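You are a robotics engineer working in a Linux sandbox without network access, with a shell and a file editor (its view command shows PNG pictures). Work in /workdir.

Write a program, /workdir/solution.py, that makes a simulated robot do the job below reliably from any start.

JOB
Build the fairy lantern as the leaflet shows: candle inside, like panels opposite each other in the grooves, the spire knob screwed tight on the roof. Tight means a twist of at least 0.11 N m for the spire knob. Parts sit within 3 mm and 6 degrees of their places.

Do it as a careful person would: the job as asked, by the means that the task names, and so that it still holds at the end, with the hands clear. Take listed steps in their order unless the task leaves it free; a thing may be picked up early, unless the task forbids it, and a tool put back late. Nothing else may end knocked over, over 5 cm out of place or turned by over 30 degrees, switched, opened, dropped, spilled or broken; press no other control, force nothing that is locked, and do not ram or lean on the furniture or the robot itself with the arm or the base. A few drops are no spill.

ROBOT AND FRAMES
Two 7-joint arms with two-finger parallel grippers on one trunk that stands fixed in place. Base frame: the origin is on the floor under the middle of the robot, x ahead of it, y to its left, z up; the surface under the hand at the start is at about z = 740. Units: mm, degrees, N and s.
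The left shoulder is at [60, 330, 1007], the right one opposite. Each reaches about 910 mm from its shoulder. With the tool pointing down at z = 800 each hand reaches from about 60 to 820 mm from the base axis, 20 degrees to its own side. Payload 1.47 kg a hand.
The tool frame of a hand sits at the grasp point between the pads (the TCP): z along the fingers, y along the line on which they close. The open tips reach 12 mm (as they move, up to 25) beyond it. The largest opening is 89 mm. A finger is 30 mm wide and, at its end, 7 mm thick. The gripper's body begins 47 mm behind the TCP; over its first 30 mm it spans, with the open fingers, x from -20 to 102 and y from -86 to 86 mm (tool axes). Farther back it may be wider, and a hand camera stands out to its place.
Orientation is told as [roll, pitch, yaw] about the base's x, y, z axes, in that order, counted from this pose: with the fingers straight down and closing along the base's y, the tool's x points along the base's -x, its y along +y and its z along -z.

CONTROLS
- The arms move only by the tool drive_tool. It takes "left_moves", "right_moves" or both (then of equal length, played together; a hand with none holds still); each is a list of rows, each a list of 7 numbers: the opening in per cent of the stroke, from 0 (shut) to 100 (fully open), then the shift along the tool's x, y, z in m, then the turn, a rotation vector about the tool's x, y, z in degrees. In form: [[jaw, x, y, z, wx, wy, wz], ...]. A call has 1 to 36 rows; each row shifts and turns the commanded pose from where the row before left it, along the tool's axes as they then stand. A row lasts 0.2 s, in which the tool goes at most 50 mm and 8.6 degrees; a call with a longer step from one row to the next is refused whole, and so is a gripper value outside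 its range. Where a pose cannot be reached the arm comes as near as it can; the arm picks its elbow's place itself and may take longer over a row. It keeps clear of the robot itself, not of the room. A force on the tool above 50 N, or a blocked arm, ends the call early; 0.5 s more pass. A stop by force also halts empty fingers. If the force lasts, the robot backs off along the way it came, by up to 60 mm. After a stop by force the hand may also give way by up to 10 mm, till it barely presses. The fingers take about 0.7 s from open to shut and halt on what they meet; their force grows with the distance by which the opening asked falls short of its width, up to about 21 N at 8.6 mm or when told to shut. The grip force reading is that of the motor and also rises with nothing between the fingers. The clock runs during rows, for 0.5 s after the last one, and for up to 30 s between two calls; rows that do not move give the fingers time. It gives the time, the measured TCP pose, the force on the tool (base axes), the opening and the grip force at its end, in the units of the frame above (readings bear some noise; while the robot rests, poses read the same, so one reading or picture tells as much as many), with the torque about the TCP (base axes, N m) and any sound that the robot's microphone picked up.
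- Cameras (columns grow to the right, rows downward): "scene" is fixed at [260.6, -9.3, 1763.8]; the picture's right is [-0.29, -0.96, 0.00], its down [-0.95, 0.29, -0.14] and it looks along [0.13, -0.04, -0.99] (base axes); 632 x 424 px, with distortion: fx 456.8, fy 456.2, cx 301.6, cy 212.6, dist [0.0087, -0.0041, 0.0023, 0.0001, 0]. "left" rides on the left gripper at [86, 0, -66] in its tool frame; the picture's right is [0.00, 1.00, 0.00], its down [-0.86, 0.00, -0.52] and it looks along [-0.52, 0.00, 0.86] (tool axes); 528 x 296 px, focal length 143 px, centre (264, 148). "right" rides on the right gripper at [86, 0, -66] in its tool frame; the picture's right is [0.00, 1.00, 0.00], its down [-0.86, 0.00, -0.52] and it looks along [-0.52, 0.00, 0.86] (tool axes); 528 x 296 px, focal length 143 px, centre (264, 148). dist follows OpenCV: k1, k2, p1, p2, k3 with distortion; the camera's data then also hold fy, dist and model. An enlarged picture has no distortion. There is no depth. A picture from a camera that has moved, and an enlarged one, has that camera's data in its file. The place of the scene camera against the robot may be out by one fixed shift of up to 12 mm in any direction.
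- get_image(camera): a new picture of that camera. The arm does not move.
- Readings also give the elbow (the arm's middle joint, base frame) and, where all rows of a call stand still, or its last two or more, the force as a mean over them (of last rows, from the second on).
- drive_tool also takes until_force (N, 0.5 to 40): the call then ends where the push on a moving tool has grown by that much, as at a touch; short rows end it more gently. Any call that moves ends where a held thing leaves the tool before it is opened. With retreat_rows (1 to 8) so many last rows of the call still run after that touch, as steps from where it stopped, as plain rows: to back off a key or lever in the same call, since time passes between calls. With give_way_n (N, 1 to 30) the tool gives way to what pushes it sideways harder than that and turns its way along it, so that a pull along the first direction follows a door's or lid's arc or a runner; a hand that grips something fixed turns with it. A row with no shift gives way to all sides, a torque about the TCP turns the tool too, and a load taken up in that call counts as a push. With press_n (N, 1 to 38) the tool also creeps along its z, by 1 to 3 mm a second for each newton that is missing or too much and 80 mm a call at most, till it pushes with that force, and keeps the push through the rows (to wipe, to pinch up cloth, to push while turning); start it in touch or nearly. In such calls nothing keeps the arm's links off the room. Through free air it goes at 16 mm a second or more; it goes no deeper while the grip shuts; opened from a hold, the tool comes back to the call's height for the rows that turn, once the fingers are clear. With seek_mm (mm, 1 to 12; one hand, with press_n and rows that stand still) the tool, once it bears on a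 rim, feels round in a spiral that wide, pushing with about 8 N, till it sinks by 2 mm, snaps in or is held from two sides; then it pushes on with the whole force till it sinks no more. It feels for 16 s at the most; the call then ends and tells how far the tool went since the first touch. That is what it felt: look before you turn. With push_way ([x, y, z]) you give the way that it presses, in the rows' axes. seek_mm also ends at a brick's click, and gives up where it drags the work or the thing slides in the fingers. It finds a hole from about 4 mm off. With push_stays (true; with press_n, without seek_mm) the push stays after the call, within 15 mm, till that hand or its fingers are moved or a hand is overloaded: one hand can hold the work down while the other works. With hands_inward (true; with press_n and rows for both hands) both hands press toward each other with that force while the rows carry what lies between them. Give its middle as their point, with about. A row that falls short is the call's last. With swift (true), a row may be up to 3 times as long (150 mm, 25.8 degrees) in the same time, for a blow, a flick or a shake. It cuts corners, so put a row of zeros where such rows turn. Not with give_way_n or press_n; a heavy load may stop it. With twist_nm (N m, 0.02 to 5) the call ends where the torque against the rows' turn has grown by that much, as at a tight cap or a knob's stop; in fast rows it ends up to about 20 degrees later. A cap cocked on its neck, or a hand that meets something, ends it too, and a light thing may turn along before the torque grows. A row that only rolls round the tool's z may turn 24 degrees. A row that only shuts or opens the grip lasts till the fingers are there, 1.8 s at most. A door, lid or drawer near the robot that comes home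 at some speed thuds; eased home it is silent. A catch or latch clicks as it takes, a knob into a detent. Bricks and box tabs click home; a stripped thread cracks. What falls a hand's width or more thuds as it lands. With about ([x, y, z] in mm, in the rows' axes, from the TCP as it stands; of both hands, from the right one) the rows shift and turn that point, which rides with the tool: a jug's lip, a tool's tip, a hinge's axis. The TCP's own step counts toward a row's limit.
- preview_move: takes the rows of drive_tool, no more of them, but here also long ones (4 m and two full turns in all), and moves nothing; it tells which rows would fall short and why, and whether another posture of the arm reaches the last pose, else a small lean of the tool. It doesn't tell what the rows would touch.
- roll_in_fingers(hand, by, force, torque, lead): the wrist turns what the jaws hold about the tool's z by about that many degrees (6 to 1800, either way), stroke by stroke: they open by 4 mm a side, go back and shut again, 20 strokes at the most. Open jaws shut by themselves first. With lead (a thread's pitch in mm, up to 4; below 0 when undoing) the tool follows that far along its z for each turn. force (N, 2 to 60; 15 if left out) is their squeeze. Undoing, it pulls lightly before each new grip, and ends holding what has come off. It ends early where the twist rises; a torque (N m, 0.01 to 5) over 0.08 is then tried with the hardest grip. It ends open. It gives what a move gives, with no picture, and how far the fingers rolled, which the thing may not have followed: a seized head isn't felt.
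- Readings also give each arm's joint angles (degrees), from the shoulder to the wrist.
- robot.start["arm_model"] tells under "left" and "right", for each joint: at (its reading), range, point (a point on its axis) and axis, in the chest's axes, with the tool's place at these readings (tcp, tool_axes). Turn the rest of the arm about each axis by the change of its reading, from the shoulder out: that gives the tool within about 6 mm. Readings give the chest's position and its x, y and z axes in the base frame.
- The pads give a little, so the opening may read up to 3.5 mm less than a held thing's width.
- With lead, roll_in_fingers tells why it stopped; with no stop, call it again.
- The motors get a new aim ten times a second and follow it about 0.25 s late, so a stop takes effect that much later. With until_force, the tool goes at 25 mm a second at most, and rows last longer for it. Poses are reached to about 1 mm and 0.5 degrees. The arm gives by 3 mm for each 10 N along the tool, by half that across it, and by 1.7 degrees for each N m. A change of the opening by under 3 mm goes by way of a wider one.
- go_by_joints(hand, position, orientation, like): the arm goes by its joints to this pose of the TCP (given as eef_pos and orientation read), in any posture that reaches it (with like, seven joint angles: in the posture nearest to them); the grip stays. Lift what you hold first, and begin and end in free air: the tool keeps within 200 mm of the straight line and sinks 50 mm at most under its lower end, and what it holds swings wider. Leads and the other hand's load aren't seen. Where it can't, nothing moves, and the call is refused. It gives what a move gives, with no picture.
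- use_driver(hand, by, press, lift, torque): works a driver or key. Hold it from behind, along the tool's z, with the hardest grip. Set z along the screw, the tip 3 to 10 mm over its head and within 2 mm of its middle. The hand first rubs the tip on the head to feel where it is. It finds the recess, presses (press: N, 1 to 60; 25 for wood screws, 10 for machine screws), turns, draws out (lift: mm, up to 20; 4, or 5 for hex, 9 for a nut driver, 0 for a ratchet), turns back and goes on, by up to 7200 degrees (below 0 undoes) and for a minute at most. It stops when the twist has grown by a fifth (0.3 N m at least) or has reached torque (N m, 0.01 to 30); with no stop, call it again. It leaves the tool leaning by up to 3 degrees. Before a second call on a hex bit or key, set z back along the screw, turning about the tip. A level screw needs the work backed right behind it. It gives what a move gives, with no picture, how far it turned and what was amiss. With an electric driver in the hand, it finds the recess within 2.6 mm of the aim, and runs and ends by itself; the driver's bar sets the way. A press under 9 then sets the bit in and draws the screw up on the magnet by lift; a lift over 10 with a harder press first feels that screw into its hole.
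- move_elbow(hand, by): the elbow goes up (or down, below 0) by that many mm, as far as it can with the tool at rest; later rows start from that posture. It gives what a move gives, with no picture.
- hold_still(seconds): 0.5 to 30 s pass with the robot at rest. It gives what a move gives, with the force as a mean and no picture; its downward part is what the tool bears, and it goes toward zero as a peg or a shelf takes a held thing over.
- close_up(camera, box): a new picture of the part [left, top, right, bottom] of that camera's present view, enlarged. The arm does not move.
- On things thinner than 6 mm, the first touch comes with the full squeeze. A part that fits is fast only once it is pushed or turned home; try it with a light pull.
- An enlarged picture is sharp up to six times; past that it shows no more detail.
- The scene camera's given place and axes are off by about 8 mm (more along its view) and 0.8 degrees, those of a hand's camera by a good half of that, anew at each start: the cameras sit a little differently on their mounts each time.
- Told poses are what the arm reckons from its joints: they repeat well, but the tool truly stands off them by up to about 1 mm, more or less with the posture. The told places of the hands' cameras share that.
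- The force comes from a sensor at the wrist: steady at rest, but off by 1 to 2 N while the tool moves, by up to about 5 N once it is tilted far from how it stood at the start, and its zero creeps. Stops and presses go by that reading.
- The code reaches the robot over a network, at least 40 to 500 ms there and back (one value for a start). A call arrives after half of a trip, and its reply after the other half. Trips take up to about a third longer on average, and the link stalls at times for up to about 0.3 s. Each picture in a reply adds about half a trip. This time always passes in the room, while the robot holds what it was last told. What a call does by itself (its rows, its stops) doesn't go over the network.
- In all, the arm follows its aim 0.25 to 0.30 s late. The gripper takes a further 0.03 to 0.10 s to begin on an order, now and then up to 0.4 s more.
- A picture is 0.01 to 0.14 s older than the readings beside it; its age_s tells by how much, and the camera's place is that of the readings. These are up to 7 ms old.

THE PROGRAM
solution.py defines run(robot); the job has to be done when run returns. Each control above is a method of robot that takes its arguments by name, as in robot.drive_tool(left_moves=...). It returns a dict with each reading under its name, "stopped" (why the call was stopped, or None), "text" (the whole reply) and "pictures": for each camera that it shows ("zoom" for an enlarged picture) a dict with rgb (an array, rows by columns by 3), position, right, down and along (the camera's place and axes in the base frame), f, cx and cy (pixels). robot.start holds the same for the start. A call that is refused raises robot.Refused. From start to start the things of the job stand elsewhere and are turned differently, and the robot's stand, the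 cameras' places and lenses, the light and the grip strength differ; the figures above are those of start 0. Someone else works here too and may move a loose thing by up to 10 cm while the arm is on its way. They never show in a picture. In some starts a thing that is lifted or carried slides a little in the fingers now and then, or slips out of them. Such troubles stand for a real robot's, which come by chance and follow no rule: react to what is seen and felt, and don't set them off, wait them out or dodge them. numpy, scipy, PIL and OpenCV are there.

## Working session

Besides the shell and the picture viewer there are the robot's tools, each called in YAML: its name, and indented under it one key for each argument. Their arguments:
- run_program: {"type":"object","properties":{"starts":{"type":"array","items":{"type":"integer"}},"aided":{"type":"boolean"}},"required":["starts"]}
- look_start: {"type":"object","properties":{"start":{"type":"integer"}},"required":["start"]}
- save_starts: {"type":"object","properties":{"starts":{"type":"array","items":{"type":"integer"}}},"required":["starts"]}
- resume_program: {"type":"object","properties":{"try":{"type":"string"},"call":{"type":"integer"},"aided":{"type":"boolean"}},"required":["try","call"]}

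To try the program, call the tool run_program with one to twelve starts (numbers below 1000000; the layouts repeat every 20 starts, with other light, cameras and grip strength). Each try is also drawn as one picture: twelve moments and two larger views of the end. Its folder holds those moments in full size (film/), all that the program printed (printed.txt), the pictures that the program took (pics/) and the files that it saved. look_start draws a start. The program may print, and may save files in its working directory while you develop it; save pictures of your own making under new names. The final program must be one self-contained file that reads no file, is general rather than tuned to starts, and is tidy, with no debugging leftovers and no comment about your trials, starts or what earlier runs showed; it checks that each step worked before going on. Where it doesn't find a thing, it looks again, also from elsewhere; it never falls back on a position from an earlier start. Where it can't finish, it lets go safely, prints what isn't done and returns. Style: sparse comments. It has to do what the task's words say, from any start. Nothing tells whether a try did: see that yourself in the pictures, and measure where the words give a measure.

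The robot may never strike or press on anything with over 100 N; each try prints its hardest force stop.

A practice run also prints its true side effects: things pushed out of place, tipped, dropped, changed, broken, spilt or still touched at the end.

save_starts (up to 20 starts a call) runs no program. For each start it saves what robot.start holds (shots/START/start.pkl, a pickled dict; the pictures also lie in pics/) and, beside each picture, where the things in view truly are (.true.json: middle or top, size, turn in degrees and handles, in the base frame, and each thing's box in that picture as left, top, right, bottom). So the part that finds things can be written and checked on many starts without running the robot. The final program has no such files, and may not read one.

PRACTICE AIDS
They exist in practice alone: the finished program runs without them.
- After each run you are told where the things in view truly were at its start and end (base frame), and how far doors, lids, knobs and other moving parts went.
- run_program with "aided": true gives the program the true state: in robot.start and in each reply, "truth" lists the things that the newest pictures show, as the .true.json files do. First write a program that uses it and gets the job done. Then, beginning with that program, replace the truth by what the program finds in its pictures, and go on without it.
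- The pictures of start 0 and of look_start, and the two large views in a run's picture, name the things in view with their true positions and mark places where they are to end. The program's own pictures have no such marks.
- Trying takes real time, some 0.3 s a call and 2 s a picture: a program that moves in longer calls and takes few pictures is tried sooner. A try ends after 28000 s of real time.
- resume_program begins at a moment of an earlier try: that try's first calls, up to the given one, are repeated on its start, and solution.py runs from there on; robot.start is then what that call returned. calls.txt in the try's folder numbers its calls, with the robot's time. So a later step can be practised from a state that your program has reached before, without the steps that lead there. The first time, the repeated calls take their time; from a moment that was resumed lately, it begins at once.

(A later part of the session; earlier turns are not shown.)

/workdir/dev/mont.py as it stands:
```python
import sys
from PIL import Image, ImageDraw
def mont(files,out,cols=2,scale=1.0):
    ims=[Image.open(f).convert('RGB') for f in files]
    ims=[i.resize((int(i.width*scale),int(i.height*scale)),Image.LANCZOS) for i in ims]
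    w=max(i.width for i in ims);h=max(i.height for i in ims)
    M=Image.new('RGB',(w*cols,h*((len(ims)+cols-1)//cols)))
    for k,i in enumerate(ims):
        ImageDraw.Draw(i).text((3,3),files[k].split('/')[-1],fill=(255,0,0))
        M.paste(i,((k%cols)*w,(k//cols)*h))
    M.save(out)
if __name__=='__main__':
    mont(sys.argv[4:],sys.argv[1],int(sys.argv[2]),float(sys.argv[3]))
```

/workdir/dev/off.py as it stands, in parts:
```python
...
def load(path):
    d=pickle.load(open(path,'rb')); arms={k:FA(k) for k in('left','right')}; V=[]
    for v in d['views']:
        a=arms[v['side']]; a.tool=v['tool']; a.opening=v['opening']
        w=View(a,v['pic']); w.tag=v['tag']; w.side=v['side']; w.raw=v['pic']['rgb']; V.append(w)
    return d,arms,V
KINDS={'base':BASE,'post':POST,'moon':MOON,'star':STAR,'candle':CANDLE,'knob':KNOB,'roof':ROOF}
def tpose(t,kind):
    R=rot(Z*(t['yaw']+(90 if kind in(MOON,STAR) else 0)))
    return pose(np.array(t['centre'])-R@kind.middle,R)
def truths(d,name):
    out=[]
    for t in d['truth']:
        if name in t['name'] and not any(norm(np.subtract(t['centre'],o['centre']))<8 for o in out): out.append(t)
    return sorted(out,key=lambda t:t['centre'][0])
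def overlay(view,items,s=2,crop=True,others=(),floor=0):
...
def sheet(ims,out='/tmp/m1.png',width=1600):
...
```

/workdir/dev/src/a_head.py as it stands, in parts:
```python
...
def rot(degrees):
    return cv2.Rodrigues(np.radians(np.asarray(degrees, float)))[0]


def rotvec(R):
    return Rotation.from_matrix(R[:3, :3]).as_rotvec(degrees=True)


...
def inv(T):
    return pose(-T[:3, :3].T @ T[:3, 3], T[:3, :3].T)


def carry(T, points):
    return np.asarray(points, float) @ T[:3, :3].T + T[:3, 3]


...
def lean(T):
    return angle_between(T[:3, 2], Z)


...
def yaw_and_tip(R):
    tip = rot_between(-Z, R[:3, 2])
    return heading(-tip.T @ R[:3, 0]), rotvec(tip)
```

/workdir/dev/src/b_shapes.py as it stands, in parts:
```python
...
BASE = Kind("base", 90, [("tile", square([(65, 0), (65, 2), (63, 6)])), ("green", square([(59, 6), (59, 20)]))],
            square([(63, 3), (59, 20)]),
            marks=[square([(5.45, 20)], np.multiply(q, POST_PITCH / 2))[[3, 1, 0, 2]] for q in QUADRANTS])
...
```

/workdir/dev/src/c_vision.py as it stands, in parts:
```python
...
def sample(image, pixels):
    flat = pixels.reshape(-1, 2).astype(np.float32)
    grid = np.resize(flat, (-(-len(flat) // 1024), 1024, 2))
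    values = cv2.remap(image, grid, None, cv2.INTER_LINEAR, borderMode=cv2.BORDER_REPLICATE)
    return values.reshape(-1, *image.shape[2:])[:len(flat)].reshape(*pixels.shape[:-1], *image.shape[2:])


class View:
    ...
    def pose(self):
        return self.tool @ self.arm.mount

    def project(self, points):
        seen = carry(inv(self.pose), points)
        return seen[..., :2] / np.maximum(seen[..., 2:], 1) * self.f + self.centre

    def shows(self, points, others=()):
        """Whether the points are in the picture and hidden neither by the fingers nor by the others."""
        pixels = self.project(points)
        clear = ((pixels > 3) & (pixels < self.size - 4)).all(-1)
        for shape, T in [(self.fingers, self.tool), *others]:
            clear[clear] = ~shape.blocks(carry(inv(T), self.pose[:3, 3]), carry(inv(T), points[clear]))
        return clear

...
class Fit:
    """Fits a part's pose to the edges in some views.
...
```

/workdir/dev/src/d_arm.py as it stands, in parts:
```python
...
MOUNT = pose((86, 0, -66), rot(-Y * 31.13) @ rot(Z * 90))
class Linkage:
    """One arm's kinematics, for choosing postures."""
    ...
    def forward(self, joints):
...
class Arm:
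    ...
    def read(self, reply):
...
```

run_program:
  starts: [26,35,36,25,31,21]
  aided: true

```text
start 26: the program ran to its end; ended at 158 s after 72 calls; force stops 1, the hardest at 59 N; side effects: none; picture: runs/009_start26/film.png
truly, at the start (base frame, mm): electric candle middle [172.0, 216.0, 758.0], turned 83.0 degrees; grooved post middle [280.0, 245.0, 813.0], turned -90.0 degrees; grooved post middle [350.0, 245.0, 813.0], turned -90.0 degrees; grooved post middle [420.0, 245.0, 813.0], turned -90.0 degrees; grooved post middle [490.0, 245.0, 813.0], turned -90.0 degrees; moon panel middle [277.0, 347.0, 803.0], turned -90.0 degrees; star panel middle [347.0, 347.0, 803.0], turned -90.0 degrees; moon panel middle [487.0, 347.0, 803.0], turned -90.0 degrees; star panel middle [417.0, 347.0, 803.0], turned -90.0 degrees; lantern roof middle [471.0, -150.0, 785.0], turned 126.0 degrees; spire knob middle [206.0, 141.0, 762.0], turned -121.0 degrees; green t-shirt middle [565.0, -424.0, 775.0], its own corners (two of the hem, then the upper outer ends) [[522.0, -424.0, 745.0], [565.0, -440.0, 745.0], [614.0, -504.0, 745.0], [554.0, -318.0, 747.0]], the middle of its top edge [615.0, -399.0, 745.0], 20% lying open; shirt basket middle [570.0, -420.0, 765.0], turned -90.0 degrees; folded teal t-shirt middle [830.0, -380.0, 771.0], turned -89.0 degrees; folded teal t-shirt middle [840.0, -376.0, 750.0], turned -91.0 degrees; lantern leaflet middle [700.0, 10.0, 873.0], turned -82.0 degrees
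truly, at the end (base frame, mm): electric candle middle [172.0, 216.0, 758.0], turned 83.0 degrees; grooved post middle [280.0, 245.0, 813.0], turned -90.0 degrees; grooved post middle [350.0, 245.0, 813.0], turned -90.0 degrees; grooved post middle [420.0, 245.0, 813.0], turned -90.0 degrees; grooved post middle [490.0, 245.0, 813.0], turned -90.0 degrees; moon panel middle [277.0, 347.0, 803.0], turned -90.0 degrees; star panel middle [347.0, 347.0, 803.0], turned -90.0 degrees; moon panel middle [487.0, 347.0, 803.0], turned -90.0 degrees; star panel middle [417.0, 347.0, 803.0], turned -90.0 degrees; lantern roof middle [471.0, -150.0, 785.0], turned 126.0 degrees; spire knob middle [206.0, 141.0, 762.0], turned -121.0 degrees; green t-shirt middle [565.0, -424.0, 775.0], its own corners (two of the hem, then the upper outer ends) [[522.0, -424.0, 745.0], [565.0, -440.0, 745.0], [614.0, -504.0, 745.0], [554.0, -318.0, 747.0]], the middle of its top edge [615.0, -399.0, 745.0], 20% lying open; shirt basket middle [570.0, -420.0, 765.0], turned -90.0 degrees; purple t-shirt middle [575.0, 594.0, 775.0], its own corners (two of the hem, then the upper outer ends) [[618.0, 594.0, 745.0], [575.0, 610.0, 745.0], [526.0, 674.0, 745.0], [586.0, 488.0, 747.0]], the middle of its top edge [525.0, 569.0, 745.0], 20% lying open; shirt basket middle [570.0, 590.0, 765.0], turned -90.0 degrees
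missed right survey [ 340. -433. 1070.] 50 [  8. -20. -35. 116.  13.  92. -76.]
missed right survey [ 520. -273. 1070.] 2 [  22.   -3.  -29.  107.   29.   81. -102.]
missed right star [ 330. -520. 1100.] 211 [ 68. -39. -46. 116. -27.  93. -34.]
missed left cal [395.  89. 855.] 2 [-13.  -2.  49. 138.   3.  43. 127.]
[66. 17. 53.  2. 54. 10. 39.] [103.  11.  53.   7.  27.   7.  92.]

start 35: the program ran to its end; ended at 141 s after 72 calls; force stops 0; side effects: none; picture: runs/009_start35/film.png
truly, at the start (base frame, mm): electric candle middle [250.0, 37.0, 771.0], turned -63.0 degrees; grooved post middle [330.0, 145.0, 813.0], turned -90.0 degrees; grooved post middle [400.0, 145.0, 813.0], turned -90.0 degrees; grooved post middle [470.0, 145.0, 813.0], turned -90.0 degrees; grooved post middle [540.0, 145.0, 813.0], turned -90.0 degrees; moon panel middle [327.0, 247.0, 803.0], turned -90.0 degrees; star panel middle [397.0, 247.0, 803.0], turned -90.0 degrees; moon panel middle [537.0, 247.0, 803.0], turned -90.0 degrees; star panel middle [467.0, 247.0, 803.0], turned -90.0 degrees; lantern roof middle [552.0, -167.0, 785.0], turned 89.0 degrees; spire knob middle [463.0, -269.0, 770.0], turned 156.0 degrees; lantern base middle [445.0, -15.0, 761.0], turned -90.0 degrees; lantern project board middle [435.0, -15.0, 754.0], turned -90.0 degrees; lantern leaflet middle [752.0, 30.0, 873.0], turned -83.0 degrees
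truly, at the end (base frame, mm): electric candle middle [250.0, 37.0, 771.0], turned -63.0 degrees; grooved post middle [330.0, 145.0, 813.0], turned -90.0 degrees; grooved post middle [400.0, 145.0, 813.0], turned -90.0 degrees; grooved post middle [470.0, 145.0, 813.0], turned -90.0 degrees; grooved post middle [540.0, 145.0, 813.0], turned -90.0 degrees; moon panel middle [327.0, 247.0, 803.0], turned -90.0 degrees; star panel middle [397.0, 247.0, 803.0], turned -90.0 degrees; moon panel middle [537.0, 247.0, 803.0], turned -90.0 degrees; star panel middle [467.0, 247.0, 803.0], turned -90.0 degrees; lantern roof middle [552.0, -167.0, 785.0], turned 89.0 degrees; spire knob middle [463.0, -269.0, 770.0], turned 156.0 degrees; green t-shirt middle [616.0, -524.0, 775.0], its own corners (two of the hem, then the upper outer ends) [[572.0, -524.0, 745.0], [615.0, -540.0, 745.0], [664.0, -604.0, 745.0], [605.0, -418.0, 747.0]], the middle of its top edge [666.0, -499.0, 745.0], 20% lying open; purple t-shirt middle [625.0, 494.0, 775.0], its own corners (two of the hem, then the upper outer ends) [[668.0, 494.0, 745.0], [625.0, 510.0, 745.0], [576.0, 574.0, 745.0], [635.0, 388.0, 747.0]], the middle of its top edge [574.0, 470.0, 745.0], 20% lying open
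missed left cal [ 324.  -11. 1047.] 2 [  -7.  -16.   52.  114.   13.   77. -140.]
[63. 14. 52.  2. 27.  9. 29.] [50.  6. 43.  2. 19. 13. 17.]

start 36: the program ran to its end; ended at 137 s after 72 calls; force stops 0; side effects: none; picture: runs/009_start36/film.png
truly, at the start (base frame, mm): electric candle middle [327.0, -96.0, 758.0], turned -87.0 degrees; grooved post middle [430.0, 45.0, 813.0], turned -90.0 degrees; grooved post middle [500.0, 45.0, 813.0], turned -90.0 degrees; grooved post middle [570.0, 45.0, 813.0], turned -90.0 degrees; grooved post middle [640.0, 45.0, 813.0], turned -90.0 degrees; moon panel middle [427.0, 147.0, 803.0], turned -90.0 degrees; star panel middle [497.0, 147.0, 803.0], turned -90.0 degrees; moon panel middle [637.0, 147.0, 803.0], turned -90.0 degrees; star panel middle [567.0, 147.0, 803.0], turned -90.0 degrees; lantern roof middle [621.0, -359.0, 785.0], turned -116.0 degrees; spire knob middle [356.0, -260.0, 762.0], turned -95.0 degrees; lantern base middle [545.0, -115.0, 761.0], turned -90.0 degrees; lantern project board middle [535.0, -115.0, 754.0], turned -90.0 degrees
truly, at the end (base frame, mm): electric candle middle [327.0, -96.0, 758.0], turned -87.0 degrees; grooved post middle [430.0, 45.0, 813.0], turned -90.0 degrees; grooved post middle [500.0, 45.0, 813.0], turned -90.0 degrees; grooved post middle [570.0, 45.0, 813.0], turned -90.0 degrees; grooved post middle [640.0, 45.0, 813.0], turned -90.0 degrees; moon panel middle [427.0, 147.0, 803.0], turned -90.0 degrees; star panel middle [497.0, 147.0, 803.0], turned -90.0 degrees; moon panel middle [637.0, 147.0, 803.0], turned -90.0 degrees; star panel middle [567.0, 147.0, 803.0], turned -90.0 degrees; lantern roof middle [621.0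, -359.0, 785.0], turned -116.0 degrees; spire knob middle [356.0, -260.0, 762.0], turned -95.0 degrees
missed right cal [ 580. -125.  911.] 2 [  -4.   48.   32.   63.   -4.   98. -139.]
missed left cal [ 582. -117.  911.] 93 [  34.   63.   34.   21.  -18.  111. -134.]
missed left cal [ 666. -120. 1047.] 67 [42. 60. -4. 22. -2. 91. 37.]
[67. 17. 55. 19. 28. 11. 31.] [90. 35. 45.  5. 43. 24. 48.]

start 25: the program ran to its end; ended at 137 s after 72 calls; force stops 0; side effects: none; picture: runs/009_start25/film.png
truly, at the start (base frame, mm): electric candle middle [676.0, -198.0, 777.0], turned 93.0 degrees; grooved post middle [430.0, 95.0, 813.0], turned -90.0 degrees; grooved post middle [500.0, 95.0, 813.0], turned -90.0 degrees; grooved post middle [570.0, 95.0, 813.0], turned -90.0 degrees; grooved post middle [640.0, 95.0, 813.0], turned -90.0 degrees; moon panel middle [427.0, 197.0, 803.0], turned -90.0 degrees; star panel middle [497.0, 197.0, 803.0], turned -90.0 degrees; moon panel middle [637.0, 197.0, 803.0], turned -90.0 degrees; star panel middle [567.0, 197.0, 803.0], turned -90.0 degrees; lantern roof middle [407.0, -359.0, 785.0], turned 86.0 degrees; spire knob middle [414.0, -117.0, 770.0], turned 80.0 degrees; lantern base middle [545.0, -65.0, 761.0], turned -90.0 degrees; lantern project board middle [535.0, -65.0, 754.0], turned -90.0 degrees
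truly, at the end (base frame, mm): electric candle middle [676.0, -198.0, 777.0], turned 93.0 degrees; grooved post middle [430.0, 95.0, 813.0], turned -90.0 degrees; grooved post middle [500.0, 95.0, 813.0], turned -90.0 degrees; grooved post middle [570.0, 95.0, 813.0], turned -90.0 degrees; grooved post middle [640.0, 95.0, 813.0], turned -90.0 degrees; moon panel middle [427.0, 197.0, 803.0], turned -90.0 degrees; star panel middle [497.0, 197.0, 803.0], turned -90.0 degrees; moon panel middle [637.0, 197.0, 803.0], turned -90.0 degrees; star panel middle [567.0, 197.0, 803.0], turned -90.0 degrees; lantern roof middle [407.0, -359.0, 785.0], turned 86.0 degrees; spire knob middle [414.0, -117.0, 770.0], turned 80.0 degrees
missed left survey [ 520.  113. 1070.] 2 [-19.  -2.  31. 108.  32.  70. -87.]
missed right cal [581. -72. 911.] 2 [   5.   56.   34.   48.   -8.  104. -138.]
missed left cal [582. -64. 911.] 57 [  25.   64.   40.   26.  -19.  111. -134.]
missed left cal [ 666.  -63. 1047.] 43 [34. 54.  6. 29. -9. 92. 37.]
missed left star [619. 183. 968.] 3 [ 28.  21. -17.  90.   6.  70.  -4.]
missed left star [ 330.  520. 1100.] 2 [  18.  -39.  -36.  121.  -22.   92. -101.]
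[54. 11. 53. 14. 29.  9. 24.] [41.  4. 40.  2. 24. 12. 14.]

start 31: the program ran to its end; ended at 145 s after 74 calls; force stops 0; side effects: none; picture: runs/009_start31/film.png
truly, at the start (base frame, mm): electric candle middle [553.0, -150.0, 777.0], turned 96.0 degrees; grooved post middle [330.0, 45.0, 813.0], turned -90.0 degrees; grooved post middle [400.0, 45.0, 813.0], turned -90.0 degrees; grooved post middle [470.0, 45.0, 813.0], turned -90.0 degrees; grooved post middle [540.0, 45.0, 813.0], turned -90.0 degrees; moon panel middle [327.0, 147.0, 803.0], turned -90.0 degrees; star panel middle [397.0, 147.0, 803.0], turned -90.0 degrees; moon panel middle [537.0, 147.0, 803.0], turned -90.0 degrees; star panel middle [467.0, 147.0, 803.0], turned -90.0 degrees; lantern roof middle [345.0, -422.0, 785.0], turned -97.0 degrees; spire knob middle [320.0, -152.0, 770.0], turned 178.0 degrees; lantern base middle [445.0, -115.0, 761.0], turned -90.0 degrees; lantern project board middle [435.0, -115.0, 754.0], turned -90.0 degrees; purple t-shirt middle [625.0, 394.0, 775.0], its own corners (two of the hem, then the upper outer ends) [[668.0, 394.0, 745.0], [625.0, 410.0, 745.0], [576.0, 474.0, 745.0], [636.0, 288.0, 747.0]], the middle of its top edge [574.0, 370.0, 745.0], 20% lying open; shirt basket middle [620.0, 390.0, 765.0], turned -90.0 degrees; lantern leaflet middle [755.0, -179.0, 873.0], turned -89.0 degrees
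truly, at the end (base frame, mm): electric candle middle [553.0, -150.0, 777.0], turned 96.0 degrees; grooved post middle [330.0, 45.0, 813.0], turned -90.0 degrees; grooved post middle [400.0, 45.0, 813.0], turned -90.0 degrees; grooved post middle [470.0, 45.0, 813.0], turned -90.0 degrees; grooved post middle [540.0, 45.0, 813.0], turned -90.0 degrees; moon panel middle [327.0, 147.0, 803.0], turned -90.0 degrees; star panel middle [397.0, 147.0, 803.0], turned -90.0 degrees; moon panel middle [537.0, 147.0, 803.0], turned -90.0 degrees; star panel middle [467.0, 147.0, 803.0], turned -90.0 degrees; lantern roof middle [345.0, -422.0, 785.0], turned -97.0 degrees; spire knob middle [320.0, -152.0, 770.0], turned 178.0 degrees; green t-shirt middle [616.0, -624.0, 775.0], its own corners (two of the hem, then the upper outer ends) [[572.0, -624.0, 745.0], [615.0, -640.0, 745.0], [664.0, -704.0, 745.0], [605.0, -518.0, 747.0]], the middle of its top edge [666.0, -599.0, 745.0], 20% lying open
missed right cal [ 444. -119.  855.] 2 [  9.   4.  20. 133.  -2.  44. 131.]
missed right roof [ 391. -449.  950.] 3 [ -3. -23. -16. 142.  -7.  61.  16.]
missed left cal [ 481. -121.  911.] 18 [  34.   69.   43.   22.  -21.  116. -136.]
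missed left cal [ 564. -134. 1047.] 17 [ 41.  54.  11.  25. -11.  99.  36.]
[60. 10. 65. 10. 34.  6. 23.] [62. 14. 40.  2. 25. 13. 28.]

start 21: the program ran to its end; ended at 168 s after 72 calls; force stops 0; side effects: none; picture: runs/009_start21/film.png
truly, at the start (base frame, mm): electric candle middle [387.0, -58.0, 777.0], turned 41.0 degrees; grooved post middle [430.0, 245.0, 813.0], turned -90.0 degrees; grooved post middle [500.0, 245.0, 813.0], turned -90.0 degrees; grooved post middle [570.0, 245.0, 813.0], turned -90.0 degrees; grooved post middle [640.0, 245.0, 813.0], turned -90.0 degrees; moon panel middle [427.0, 347.0, 803.0], turned -90.0 degrees; star panel middle [497.0, 347.0, 803.0], turned -90.0 degrees; moon panel middle [637.0, 347.0, 803.0], turned -90.0 degrees; star panel middle [567.0, 347.0, 803.0], turned -90.0 degrees; lantern roof middle [634.0, -69.0, 785.0], turned 89.0 degrees; spire knob middle [358.0, 110.0, 759.0], turned -144.0 degrees; lantern base middle [545.0, 85.0, 761.0], turned -90.0 degrees; lantern project board middle [535.0, 85.0, 754.0], turned -90.0 degrees; lantern leaflet middle [831.0, 1.0, 873.0], turned -90.0 degrees
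truly, at the end (base frame, mm): electric candle middle [387.0, -58.0, 777.0], turned 41.0 degrees; grooved post middle [430.0, 245.0, 813.0], turned -90.0 degrees; grooved post middle [500.0, 245.0, 813.0], turned -90.0 degrees; grooved post middle [570.0, 245.0, 813.0], turned -90.0 degrees; grooved post middle [640.0, 245.0, 813.0], turned -90.0 degrees; moon panel middle [427.0, 347.0, 803.0], turned -90.0 degrees; star panel middle [497.0, 347.0, 803.0], turned -90.0 degrees; moon panel middle [637.0, 347.0, 803.0], turned -90.0 degrees; star panel middle [567.0, 347.0, 803.0], turned -90.0 degrees; lantern roof middle [634.0, -69.0, 785.0], turned 89.0 degrees; spire knob middle [358.0, 110.0, 759.0], turned -144.0 degrees
missed left survey [ 520.  113. 1070.] 2 [-18.  -2.  31. 108.  32.  70. -88.]
missed right cal [582.  85. 911.] 71 [  30.   63.   34.   24.  -16.  111. -135.]
missed right cal [ 666.   86. 1047.] 53 [37. 54.  4. 30. -8. 90. 38.]
missed right star [ 330. -520. 1100.] 4 [ 29. -44. -40. 120. -27.  96. -95.]
missed left star [ 330.  520. 1100.] 2 [ 27. -43. -40. 120. -26.  94. -97.]
[62. 14. 42.  2. 26.  8. 28.] [64. 16. 52. 16. 27. 12. 30.]
```

```bash
cd /workdir; head -30 runs/009_start26/calls.txt; grep -n -i "stop" runs/009_start26/*.txt | head; python3 -c "
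import pickle
r=pickle.load(open('runs/009_start26/preview.pkl','rb')); print({k:v for k,v in r.items() if k!='pictures'})"; ls runs/009_start26/film
```

```text
1 1.1 s drive_tool
2 7.2 s go_by_joints
3 8.8 s drive_tool
4 12.5 s go_by_joints
5 15.2 s drive_tool
6 15.5 s close_up
7 18.6 s drive_tool
8 18.9 s close_up
9 21.9 s drive_tool
10 22.3 s close_up
11 22.8 s get_image
12 26.3 s drive_tool
13 31.1 s drive_tool
14 31.4 s close_up
15 34.3 s drive_tool
16 34.6 s close_up
17 37.6 s drive_tool
18 38.0 s close_up
19 38.5 s get_image
20 43.5 s drive_tool
21 43.8 s close_up
22 46.6 s drive_tool
23 47.0 s close_up
24 51.6 s drive_tool
25 51.9 s close_up
26 56.6 s drive_tool
27 56.9 s close_up
28 59.7 s drive_tool
29 60.1 s close_up
30 64.1 s drive_tool
{'stopped': None, 'text': 'left hand would fall short: row 2 (row 2: joint 7 at its end (1 is at the shoulder); short by 275.0 mm and 0.0 degrees; another posture of the arm reaches the last pose)', 'left hand would fall short': 'row 2 (row 2: joint 7 at its end (1 is at the shoulder); short by 275.0 mm and 0.0 degrees; another posture of the arm reaches the last pose)', 'truth': [{'name': 'electric candle', 'centre': [172.0, 216.0, 758.0], 'size': [37.0, 37.0, 53.0], 'yaw': 83.0, 'tilt': 90, 'foot_top_z': [732.0, 784.0]}, {'name': 'grooved post', 'centre': [280.0, 245.0, 813.0], 'size': [18.0, 18.0, 120.0], 'yaw': -90.0, 'tilt': 0, 'foot_top_z': [753.0, 873.0]}, {'name': 'grooved post', 'centre': [350.0, 245.0, 813.0], 'size': [18.0, 18.0, 120.0], 'yaw': -90.0, 'tilt': 0, 'foot_top_z': [753.0, 873.0]}, {'name': 'grooved post', 'centre': [420.0, 245.0, 813.0], 'size': [18.0, 18.0, 120.0], 'yaw': -90.0, 'tilt': 0, 'foot_top_z': [753.0, 873.0]}, {'name': 'grooved post', 'centre': [490.0, 245.0, 813.0], 'size': [18.0, 18.0, 120.0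], 'yaw': -90.0, 'tilt': 0, 'foot_top_z': [753.0, 873.0]}, {'name': 'moon panel', 'centre': [277.0, 347.0, 803.0], 'size': [75.0, 3.0, 99.0], 'yaw': -90.0, 'tilt': 3, 'foot_top_z': [754.0, 853.0]}, {'name': 'star panel', 'centre': [347.0, 347.0, 803.0], 'size': [75.0, 3.0, 99.0], 'yaw': -90.0, 'tilt': 3, 'foot_top_z': [754.0, 853.0]}, {'name': 'moon panel', 'centre': [487.0, 347.0, 803.0], 'size': [75.0, 3.0, 99.0], 'yaw': -90.0, 'tilt': 3, 'foot_top_z': [754.0, 853.0]}, {'name': 'star panel', 'centre': [417.0, 347.0, 803.0], 'size': [75.0, 3.0, 99.0], 'yaw': -90.0, 'tilt': 3, 'foot_top_z': [754.0, 853.0]}, {'name': 'lantern roof', 'centre': [471.0, -150.0, 785.0], 'size': [122.0, 122.0, 68.0], 'yaw': 126.0, 'tilt': 0, 'foot_top_z': [751.0, 819.0]}, {'name': 'spire knob', 'centre': [206.0, 141.0, 762.0], 'size': [27.0, 27.0, 38.0], 'yaw': -121.0, 'tilt': 35, 'foot_top_z': [735.0, 788.0]}, {'name': 'green t-shirt', 'centre': [565.0, -424.0, 775.0], 'corners': [[475.0, -420.0, 770.0], [606.0, -530.0, 746.0], [671.0, -395.0, 750.0], [545.0, -310.0, 757.0]], 'top_z': 840.0, 'own_corners': [[522.0, -424.0, 745.0], [565.0, -440.0, 745.0], [614.0, -504.0, 745.0], [554.0, -318.0, 747.0]], 'lies_open': 0.2, 'neck': [615.0, -399.0, 745.0]}, {'name': 'shirt basket', 'centre': [570.0, -420.0, 765.0], 'size': [290.0, 250.0, 50.0], 'yaw': -90.0, 'tilt': 0, 'foot_top_z': [740.0, 790.0]}, {'name': 'purple t-shirt', 'centre': [575.0, 594.0, 775.0], 'corners': [[469.0, 565.0, 750.0], [595.0, 480.0, 757.0], [665.0, 590.0, 770.0], [534.0, 700.0, 746.0]], 'top_z': 840.0, 'own_corners': [[618.0, 594.0, 745.0], [575.0, 610.0, 745.0], [526.0, 674.0, 745.0], [586.0, 488.0, 747.0]], 'lies_open': 0.2, 'neck': [525.0, 569.0, 745.0]}, {'name': 'shirt basket', 'centre': [570.0, 590.0, 765.0], 'size':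 [290.0, 250.0, 50.0], 'yaw': -90.0, 'tilt': 0, 'foot_top_z': [740.0, 790.0]}]}
00_0s.png
01_13s.png
02_26s.png
03_38s.png
04_52s.png
05_64s.png
06_86s.png
07_99s.png
08_115s.png
09_133s.png
10_149s.png
11_158s.png
```

View /workdir/runs/009_start26/film.png

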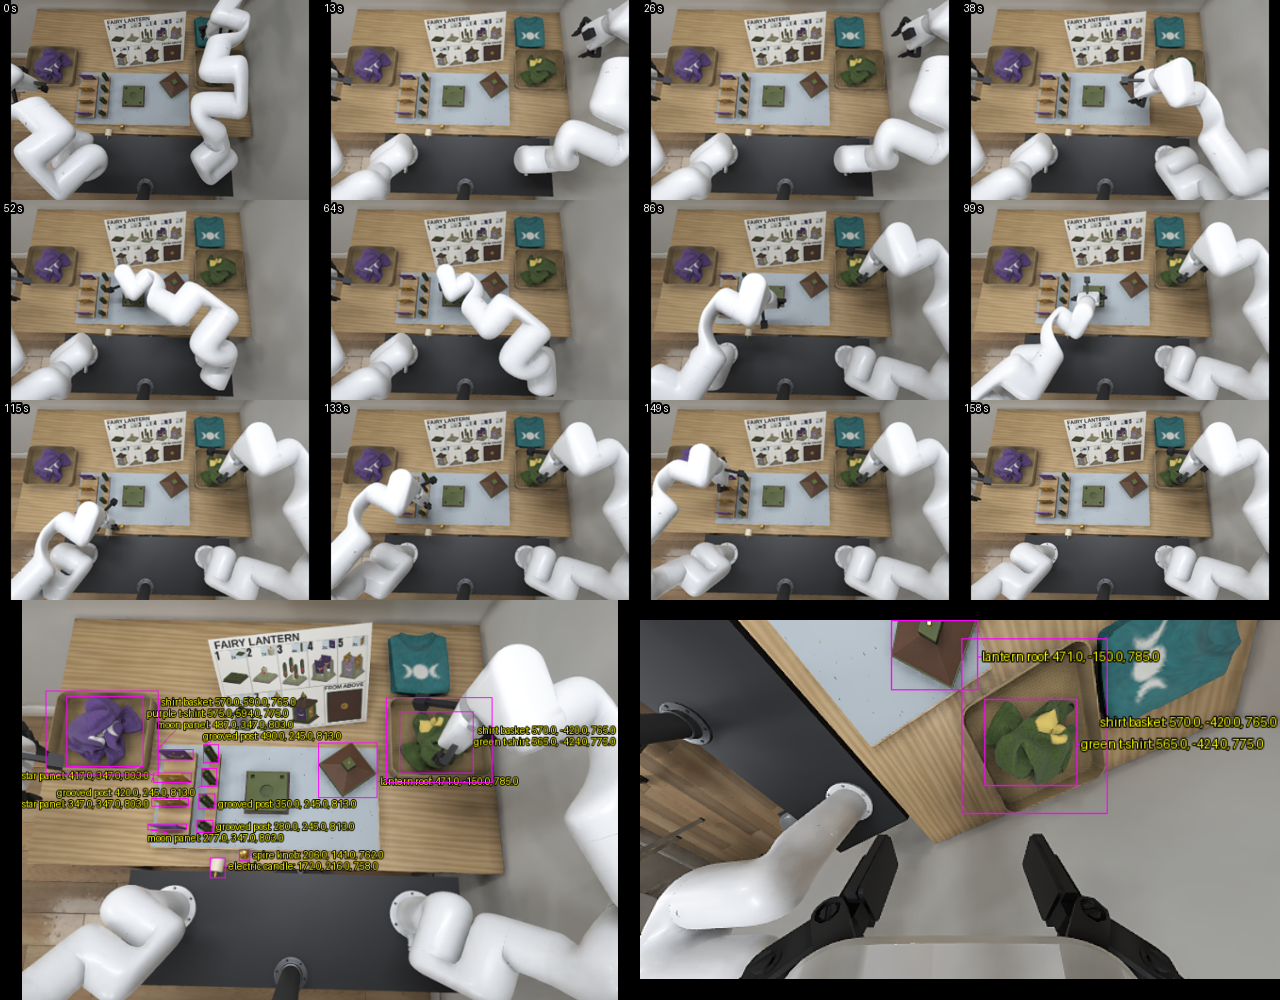

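```bash
cd /workdir; cat > /tmp/t4.py <<'E'
exec(open('/workdir/dev/off.py').read())
d,arms,V=load('runs/009_start26/data.pkl')
st=d['start']; K=Linkage(st['arm_model']['right'],np.array(st['chest position']))
for j in ([8,-20,-35,116,13,92,-76],[68,-39,-46,116,-27,93,-34],st['right_joint angles']):
    T,P,A=K.forward(np.array(j,float)); print(T[:3,3],yaw_and_tip(T),'\n',P[1:].round().tolist())
print(st['right_elbow'],st['chest position'])
for v in d['views'][:7]: print(v['side'],v['tool'][:3,3],v['joints'])
E
python3 /tmp/t4.py; sed -n 31,50p runs/009_start26/calls.txt | tr '\n' ';'; python3 dev/mont.py /tmp/m1.png 2 1.4 runs/009_start26/pics/000_right.png runs/009_start26/pics/000_scene.png runs/008_start6/pics/008_right.png runs/009_start26/pics/0{1,2}*_right.png
```

```text
[ 388.77 -439.1  1082.35] (np.float64(-129.05287558722975), array([26.83,  0.03,  0.  ])) 
 [[60.0, -330.0, 1007.0], [-39.0, -344.0, 1282.0], [5.0, -368.0, 1297.0], [320.0, -522.0, 1317.0], [320.0, -522.0, 1317.0], [389.0, -507.0, 1216.0]]
[ 419.92 -327.7  1097.62] (np.float64(-118.34768232102576), array([-0.04, -0.01,  0.  ])) 
 [[60.0, -330.0, 1007.0], [-9.0, -501.0, 1235.0], [36.0, -489.0, 1258.0], [353.0, -363.0, 1344.0], [353.0, -363.0, 1344.0], [420.0, -328.0, 1247.0]]
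[ 664.76 -329.99  965.54] (np.float64(0.015742310927509533), array([0.01, 0.09, 0.  ])) 
 [[60.0, -330.0, 1007.0], [204.0, -215.0, 1235.0], [249.0, -235.0, 1216.0], [593.0, -306.0, 1212.0], [593.0, -306.0, 1212.0], [665.0, -330.0, 1115.0]]
[248.9, -235.8, 1217.0] [-0.1, 0.0, 1007.0]
left [ 520.1  433.6 1069.6] [ -29.1    7.1    2.8   94.1   26.5   92.9 -118.4]
left [ 340.6  273.4 1070.1] [ -25.2  -38.     8.2  136.    33.5   92.4 -111.1]
left [ 520.4  113.3 1070.7] [-18.7  -2.   31.1 107.6  32.6  70.2 -87.8]
right [ 388.8 -438.1 1081.2] [  8.3 -20.3 -35.  116.4  12.7  91.6 -76.5]
right [ 521.4 -274.7 1069.4] [  22.3   -2.8  -29.2  106.9   28.7   80.7 -102.4]
right [ 339.5 -113.3 1069.8] [ 28.3 -36.5  -5.4 139.1  26.4  66.9 -74.7]
right [ 275.1   61.5 1047.3] [  50.    -6.7   10.5  111.     1.3   75.4 -131. ]
31 64.4 s close_up;32 66.8 s drive_tool;33 73.7 s drive_tool;34 74.0 s close_up;35 78.5 s drive_tool;36 78.8 s close_up;37 82.0 s drive_tool;38 85.9 s drive_tool;39 86.2 s close_up;40 89.1 s drive_tool;41 89.4 s close_up;42 94.0 s drive_tool;43 94.3 s close_up;44 99.0 s drive_tool;45 99.3 s close_up;46 102.1 s drive_tool;47 102.5 s close_up;48 106.5 s drive_tool;49 106.8 s close_up;50 109.2 s drive_tool;Traceback (most recent call last):
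  File "/workdir/dev/mont.py", line 13, in <module>
    mont(sys.argv[4:],sys.argv[1],int(sys.argv[2]),float(sys.argv[3]))
    ~~~~^^^^^^^^^^^^^^^^^^^^^^^^^^^^^^^^^^^^^^^^^^^^^^^^^^^^^^^^^^^^^^
  File "/workdir/dev/mont.py", line 4, in mont
    ims=[Image.open(f).convert('RGB') for f in files]
         ~~~~~~~~~~^^^
    fp = builtins.open(filename, "rb")
FileNotFoundError: [Errno 2] No such file or directory: 'runs/009_start26/pics/01*_right.png'
```

View /tmp/m1.png

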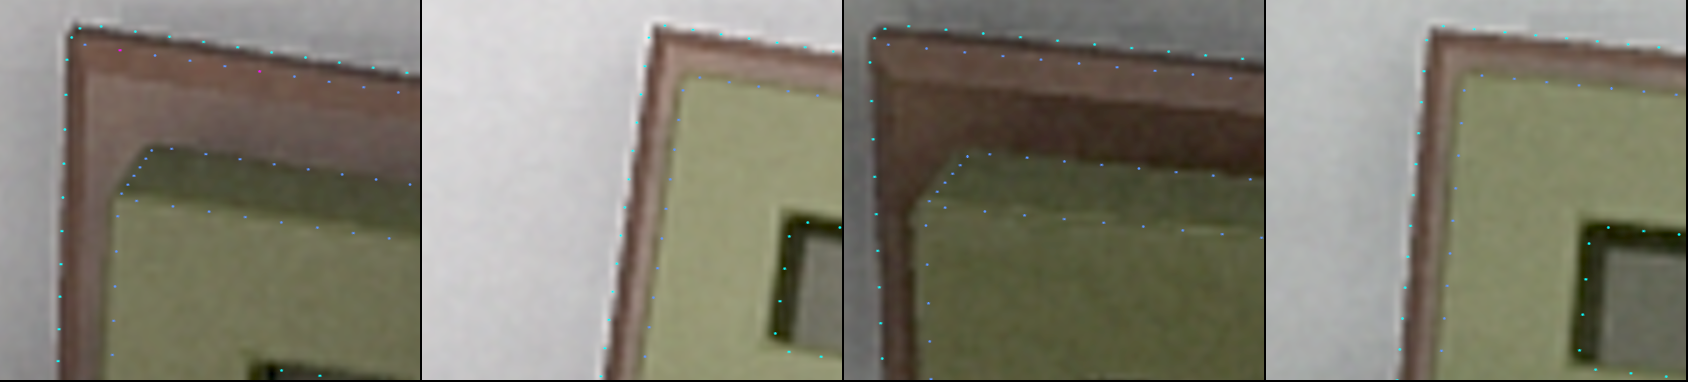

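```bash
cd /workdir; ls shots/6 shots/6/pics | head -20; python3 dev/mont.py /tmp/m1.png 3 1 shots/6/pics/*scene.png shots/6/pics/*right.png runs/008_start6/pics/008_right.png shots/1/pics/*scene.png shots/1/pics/*right.png shots/8/pics/*right.png shots/10/pics/*scene.png shots/13/pics/*scene.png shots/17/pics/*scene.png
```

```text
shots/6:
pics
start.pkl

shots/6/pics:
000_left.json
000_left.png
000_left.true.json
000_right.json
000_right.png
000_right.true.json
000_scene.json
000_scene.png
000_scene.true.json
```

View /tmp/m1.png

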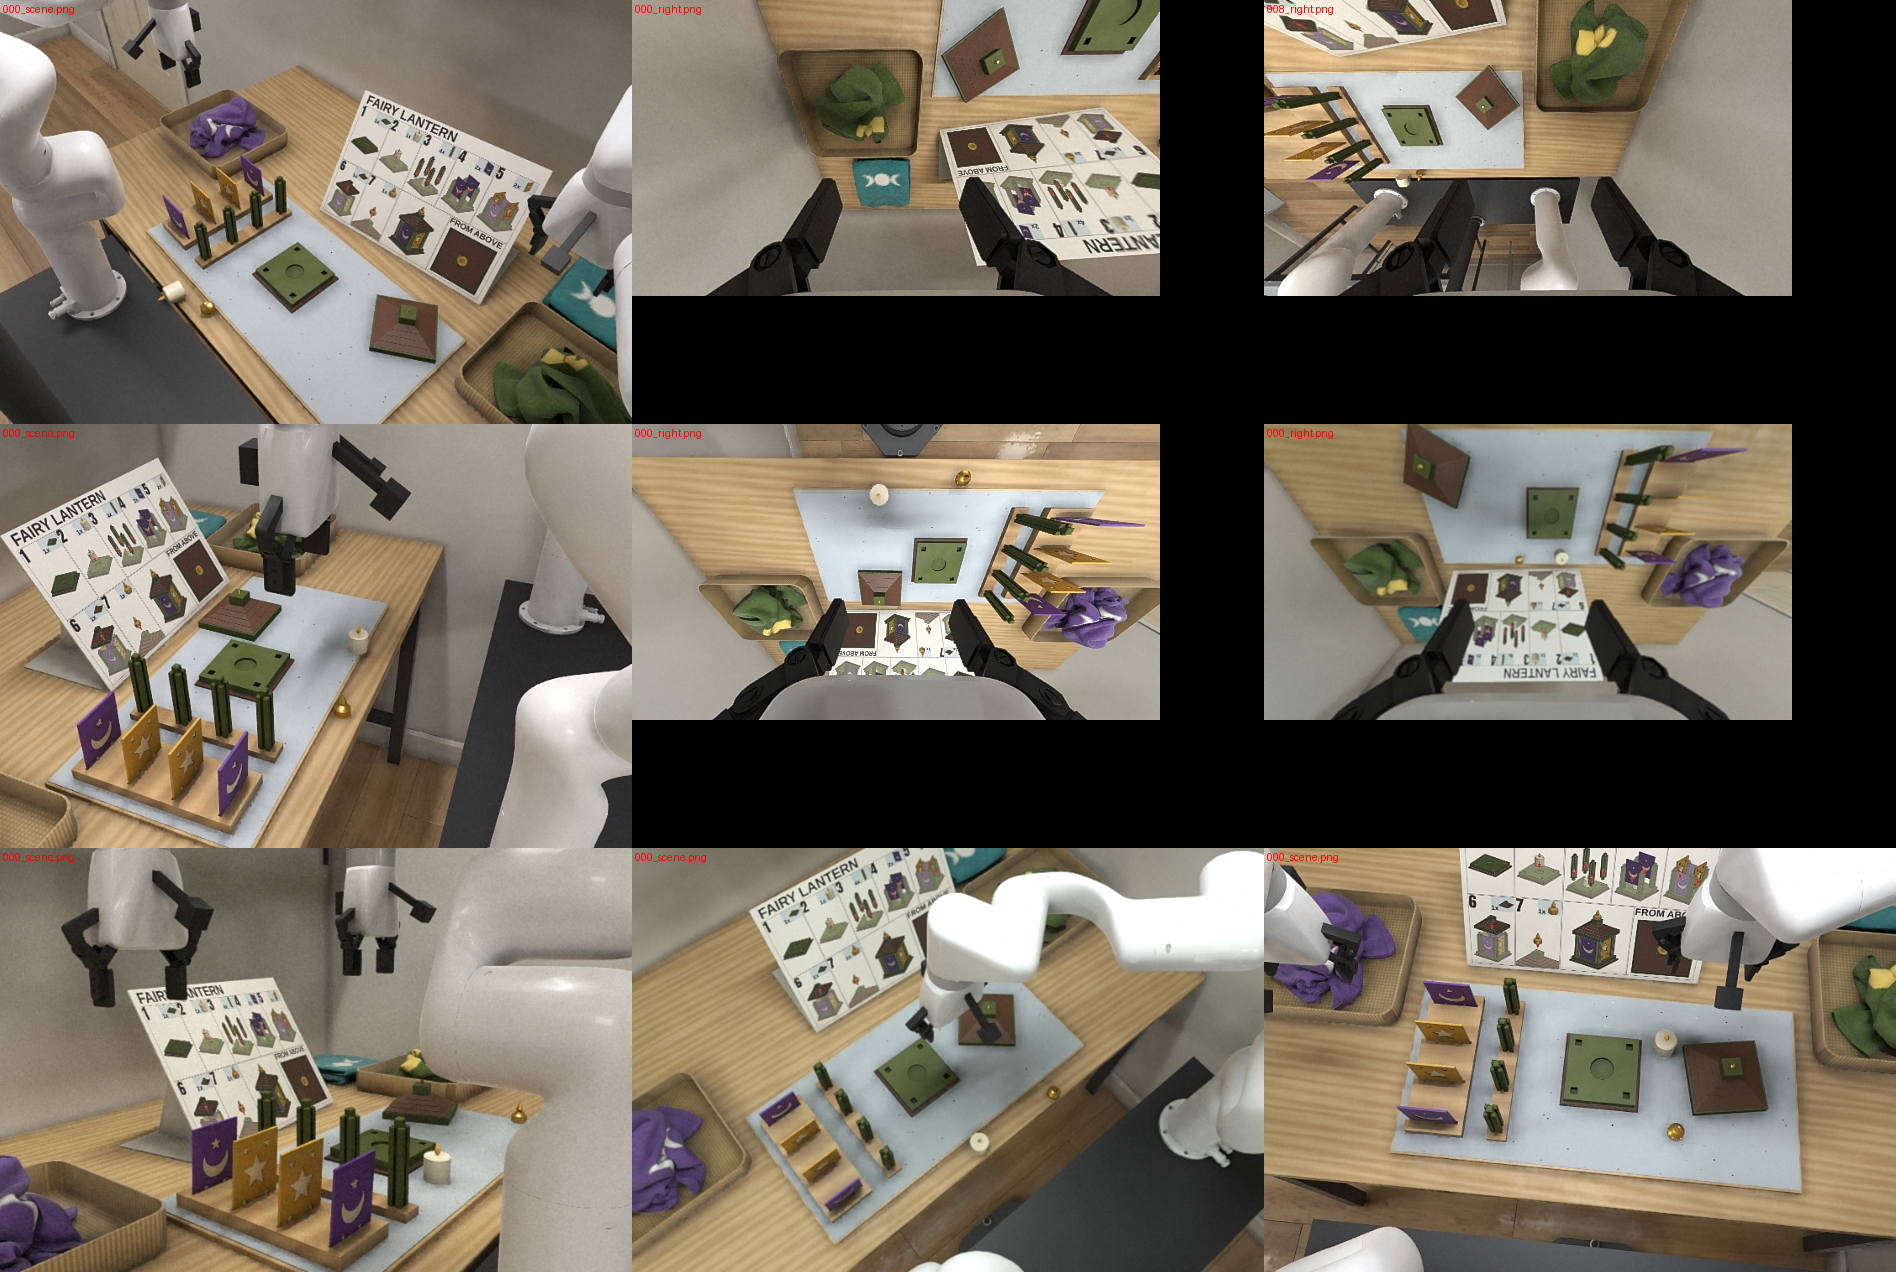

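```bash
cd /workdir; cat >> dev/off.py <<'E'
SETS=['009_start26','009_start35','009_start36','009_start25','009_start31','009_start21']
def calibrated(name):
    d,arms,V=load(f'/workdir/runs/{name}/data.pkl'); T0=tpose(truths(d,'base')[0],BASE); out={}
    for side,a in arms.items():
        cal=[v for v in V if v.side==side and v.tag=='cal']
        F=Fit(BASE,T0,cal,[20,20,8,.3,.3,10],start=6,calibrate=True)
        ring=carry(F.pose,[np.r_[rot(Z*t)[:2,:2]@(74,s),0] for t in (0,90,180,270) for s in range(-70,70,5)])
        px=np.vstack([sample(v.rgb,v.project(ring[v.shows(ring,[(BASE,F.pose)])])) for v in cal])
        c=np.median(px/px[:,1:2],0); a.balance=1/c
        for v in V: v.maps={}
        F=Fit(BASE,F.pose,cal,[20,20,8,.3,.3,10],start=2,calibrate=True); out[side]=F
    return d,arms,V,out,T0
def tpose2(t,kind):
    T=tpose(t,kind)
    if t['tilt']>10:
        R=rot(-Y*t['tilt']); T=pose(np.array(t['centre'])-R@kind.middle,R)
    return T
E
cat > /tmp/t5.py <<'E'
exec(open('/workdir/dev/off.py').read())
S={}; ims=[]
for name in SETS:
    d,arms,V,out,T0=calibrated(name)
    for side,F in out.items():
        m=inv(MOUNT)@arms[side].mount
        print(name,side[0],F.pose[:3,3]-T0[:3,3],rotvec(F.pose@inv(T0)),'mount',m[:3,3],rotvec(m),np.array(F.scores),arms[side].balance)
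    for n in ('candle','knob','roof','post','moon','star'):
        K=KINDS[n]; t=truths(d,n)[0 if n!='star' else -1]; vs=[v for v in V if v.tag==n]
        G=tpose2(t,K); F=Fit(K,G,vs,[10,10,10,10,10,10 if K.symmetry else .01],floor=770 if n in('moon','star') else 764 if n=='post' else 0,start=3)
        print('    ',n,carry(F.pose,K.middle)-t['centre'],round(lean(F.pose),1),t['tilt'],round(F.moved[5],1),np.array(F.scores))
        if name in ('009_start26','009_start25'): ims+=[overlay(v,[(K,F.pose)],s=1.5) for v in vs[:2]]
sheet(ims,width=1900)
E
python3 /tmp/t5.py
```

```text
009_start26 l [ 0.04 -0.2   1.13] [0.01 0.06 0.59] mount [-5.74  0.8  -0.91] [ 0.26  0.33 -1.09] [0.87 0.81 0.86 0.8  0.86 0.82] [1.04 1.   0.96]
009_start26 r [-0.26  0.    1.27] [-0.07 -0.04 -0.29] mount [-0.71  0.16 -9.88] [-0.    0.14  0.5 ] [0.84 0.76 0.81 0.73 0.84 0.82] [1.12 1.   0.92]
     candle [ 0.14 -0.12  0.34] 89.8 90 0.0 [0.59 0.62]
     knob [ 0.38 -0.47  0.89] 34.6 35 -0.0 [0.84 0.81]
     roof [-0.11  0.16  1.71] 0.2 0 0.0 [0.81 0.81]
     post [0.22 0.02 1.65] 0.3 0 0.3 [0.8  0.81]
     moon [0.4  0.14 2.14] 3.6 3 0.4 [0.88 0.86]
     star [0.64 0.05 2.48] 3.6 3 0.4 [0.85 0.83]
009_start35 l [-0.37 -0.17  0.65] [-0.19 -0.02  0.22] mount [-2.11 -3.06  3.06] [ 0.25  0.3  -0.24] [0.86 0.83 0.86 0.82 0.86 0.87] [1.05 1.   0.94]
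009_start35 r [-0.23 -0.6   2.19] [-0.11 -0.2  -0.15] mount [-3.88 -0.14 -4.81] [ 0.02 -0.13 -0.24] [0.85 0.82 0.86 0.82 0.86 0.87] [0.99 1.   0.98]
     candle [ 0.06  0.46 -0.92] 18.5 19 0.0 [0.85 0.83]
     knob [-0.36 -0.26  2.11] 0.4 0 -0.0 [0.74 0.72]
     roof [-0.2  -0.46  2.09] 0.1 0 0.3 [0.8  0.67]
     post [-0.21 -0.22  1.05] 0.1 0 0.2 [0.79 0.81]
     moon [ 0.18 -0.38  1.34] 3.4 3 0.3 [0.88 0.89]
     star [ 0.18 -0.11  1.53] 3.3 3 0.1 [0.84 0.84]
009_start36 l [0.11 0.33 0.48] [-0.09 -0.05  0.06] mount [-5.97  1.71 -1.34] [-0.07  0.37 -0.29] [0.86 0.86 0.86 0.83 0.86 0.87] [1.03 1.   1.03]
009_start36 r [0.65 0.5  0.3 ] [-0.    0.01 -0.25] mount [ 0.03  2.25 -1.18] [0.06 0.24 0.01] [0.85 0.65 0.85 0.65 0.85 0.84] [1.07 1.   0.99]
     candle [0.58 0.75 1.  ] 87.3 91 -0.2 [0.7  0.68]
     knob [ 0.84 -0.06  0.16] 34.4 35 0.0 [0.83 0.84]
     roof [0.84 0.07 0.28] 0.4 0 -0.1 [0.77 0.72]
     post [0.19 0.22 0.6 ] 0.1 0 -0.1 [0.77 0.78]
     moon [0.2  0.19 1.3 ] 3.2 3 0.0 [0.88 0.88]
     star [0.19 0.56 0.61] 3.2 3 -0.1 [0.83 0.83]
009_start25 l [0.84 0.57 0.52] [-0.12 -0.11  0.27] mount [ 2.89  1.21 -7.09] [-0.18  0.08  0.3 ] [0.85 0.83 0.85 0.75 0.84 0.85] [1.07 1.   0.95]
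009_start25 r [0.46 0.29 0.18] [-0.07 -0.04  0.48] mount [ 1.67 -0.19 -8.49] [-0.12 -0.48 -0.36] [0.85 0.72 0.83 0.75 0.85 0.83] [1.03 1.   0.98]
     candle [0.42 0.31 0.21] 0.7 0 0.0 [0.78 0.81]
     knob [0.39 0.56 1.16] 0.3 0 0.0 [0.73 0.7 ]
     roof [0.67 0.17 1.16] 0.3 0 0.6 [0.79 0.73]
     post [0.42 0.58 0.46] 0.1 0 0.7 [0.74 0.75]
     moon [0.93 0.53 0.88] 3.4 3 0.3 [0.88 0.88]
     star [0.28 0.88 1.48] 0.5 3 3.2 [0.82 0.74]
009_start31 l [-0.05  0.04  1.53] [ 0.05 -0.02 -0.29] mount [  2.59  -1.22 -10.52] [-0.01  0.08  0.14] [0.83 0.77 0.8  0.73 0.81 0.81] [1.05 1.   0.98]
009_start31 r [0.07 0.27 1.02] [ 0.07 -0.06  0.3 ] mount [-1.55  1.74 -0.36] [-0.53  0.08 -0.25] [0.85 0.79 0.84 0.78 0.85 0.83] [1.02 1.   1.  ]
     candle [0.14 0.2  1.09] 0.6 0 -0.0 [0.8  0.82]
     knob [ 0.23 -0.08  1.44] 0.2 0 -0.0 [0.72 0.73]
     roof [ 0.37 -0.11  1.51] 0.3 0 -0.0 [0.77 0.76]
     post [-0.01  0.09  2.06] 0.2 0 0.0 [0.74 0.79]
     moon [ 0.55 -0.11  2.45] 3.3 3 -0.3 [0.87 0.88]
     star [-0.76 -0.04 -0.16] 0.8 3 3.0 [0.81 0.7 ]
009_start21 l [0.17 0.27 1.17] [-0.04  0.04  0.05] mount [-0.19 -0.45  9.06] [-0.47 -0.34 -0.31] [0.87 0.82 0.84 0.82 0.87 0.85] [1.05 1.   0.99]
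009_start21 r [ 0.18  0.   -0.4 ] [0.06 0.15 0.21] mount [ 1.86 -0.07 -1.85] [-0.62  0.49 -0.08] [0.86 0.86 0.86 0.82 0.86 0.86] [1.04 1.   0.98]
     candle [-0.12 -0.33 -1.45] 0.5 0 0.0 [0.84 0.83]
     knob [ 0.03 -0.39 -0.5 ] 0.4 0 0.0 [0.85 0.84]
     roof [-0.05 -0.49 -0.86] 0.1 0 0.2 [0.81 0.73]
     post [ 0.04 -0.05  1.7 ] 0.2 0 -0.2 [0.79 0.83]
     moon [0.05 0.42 1.87] 3.0 3 -0.0 [0.89 0.88]
     star [ 0.46 -0.03  2.43] 3.3 3 0.0 [0.85 0.84]
```

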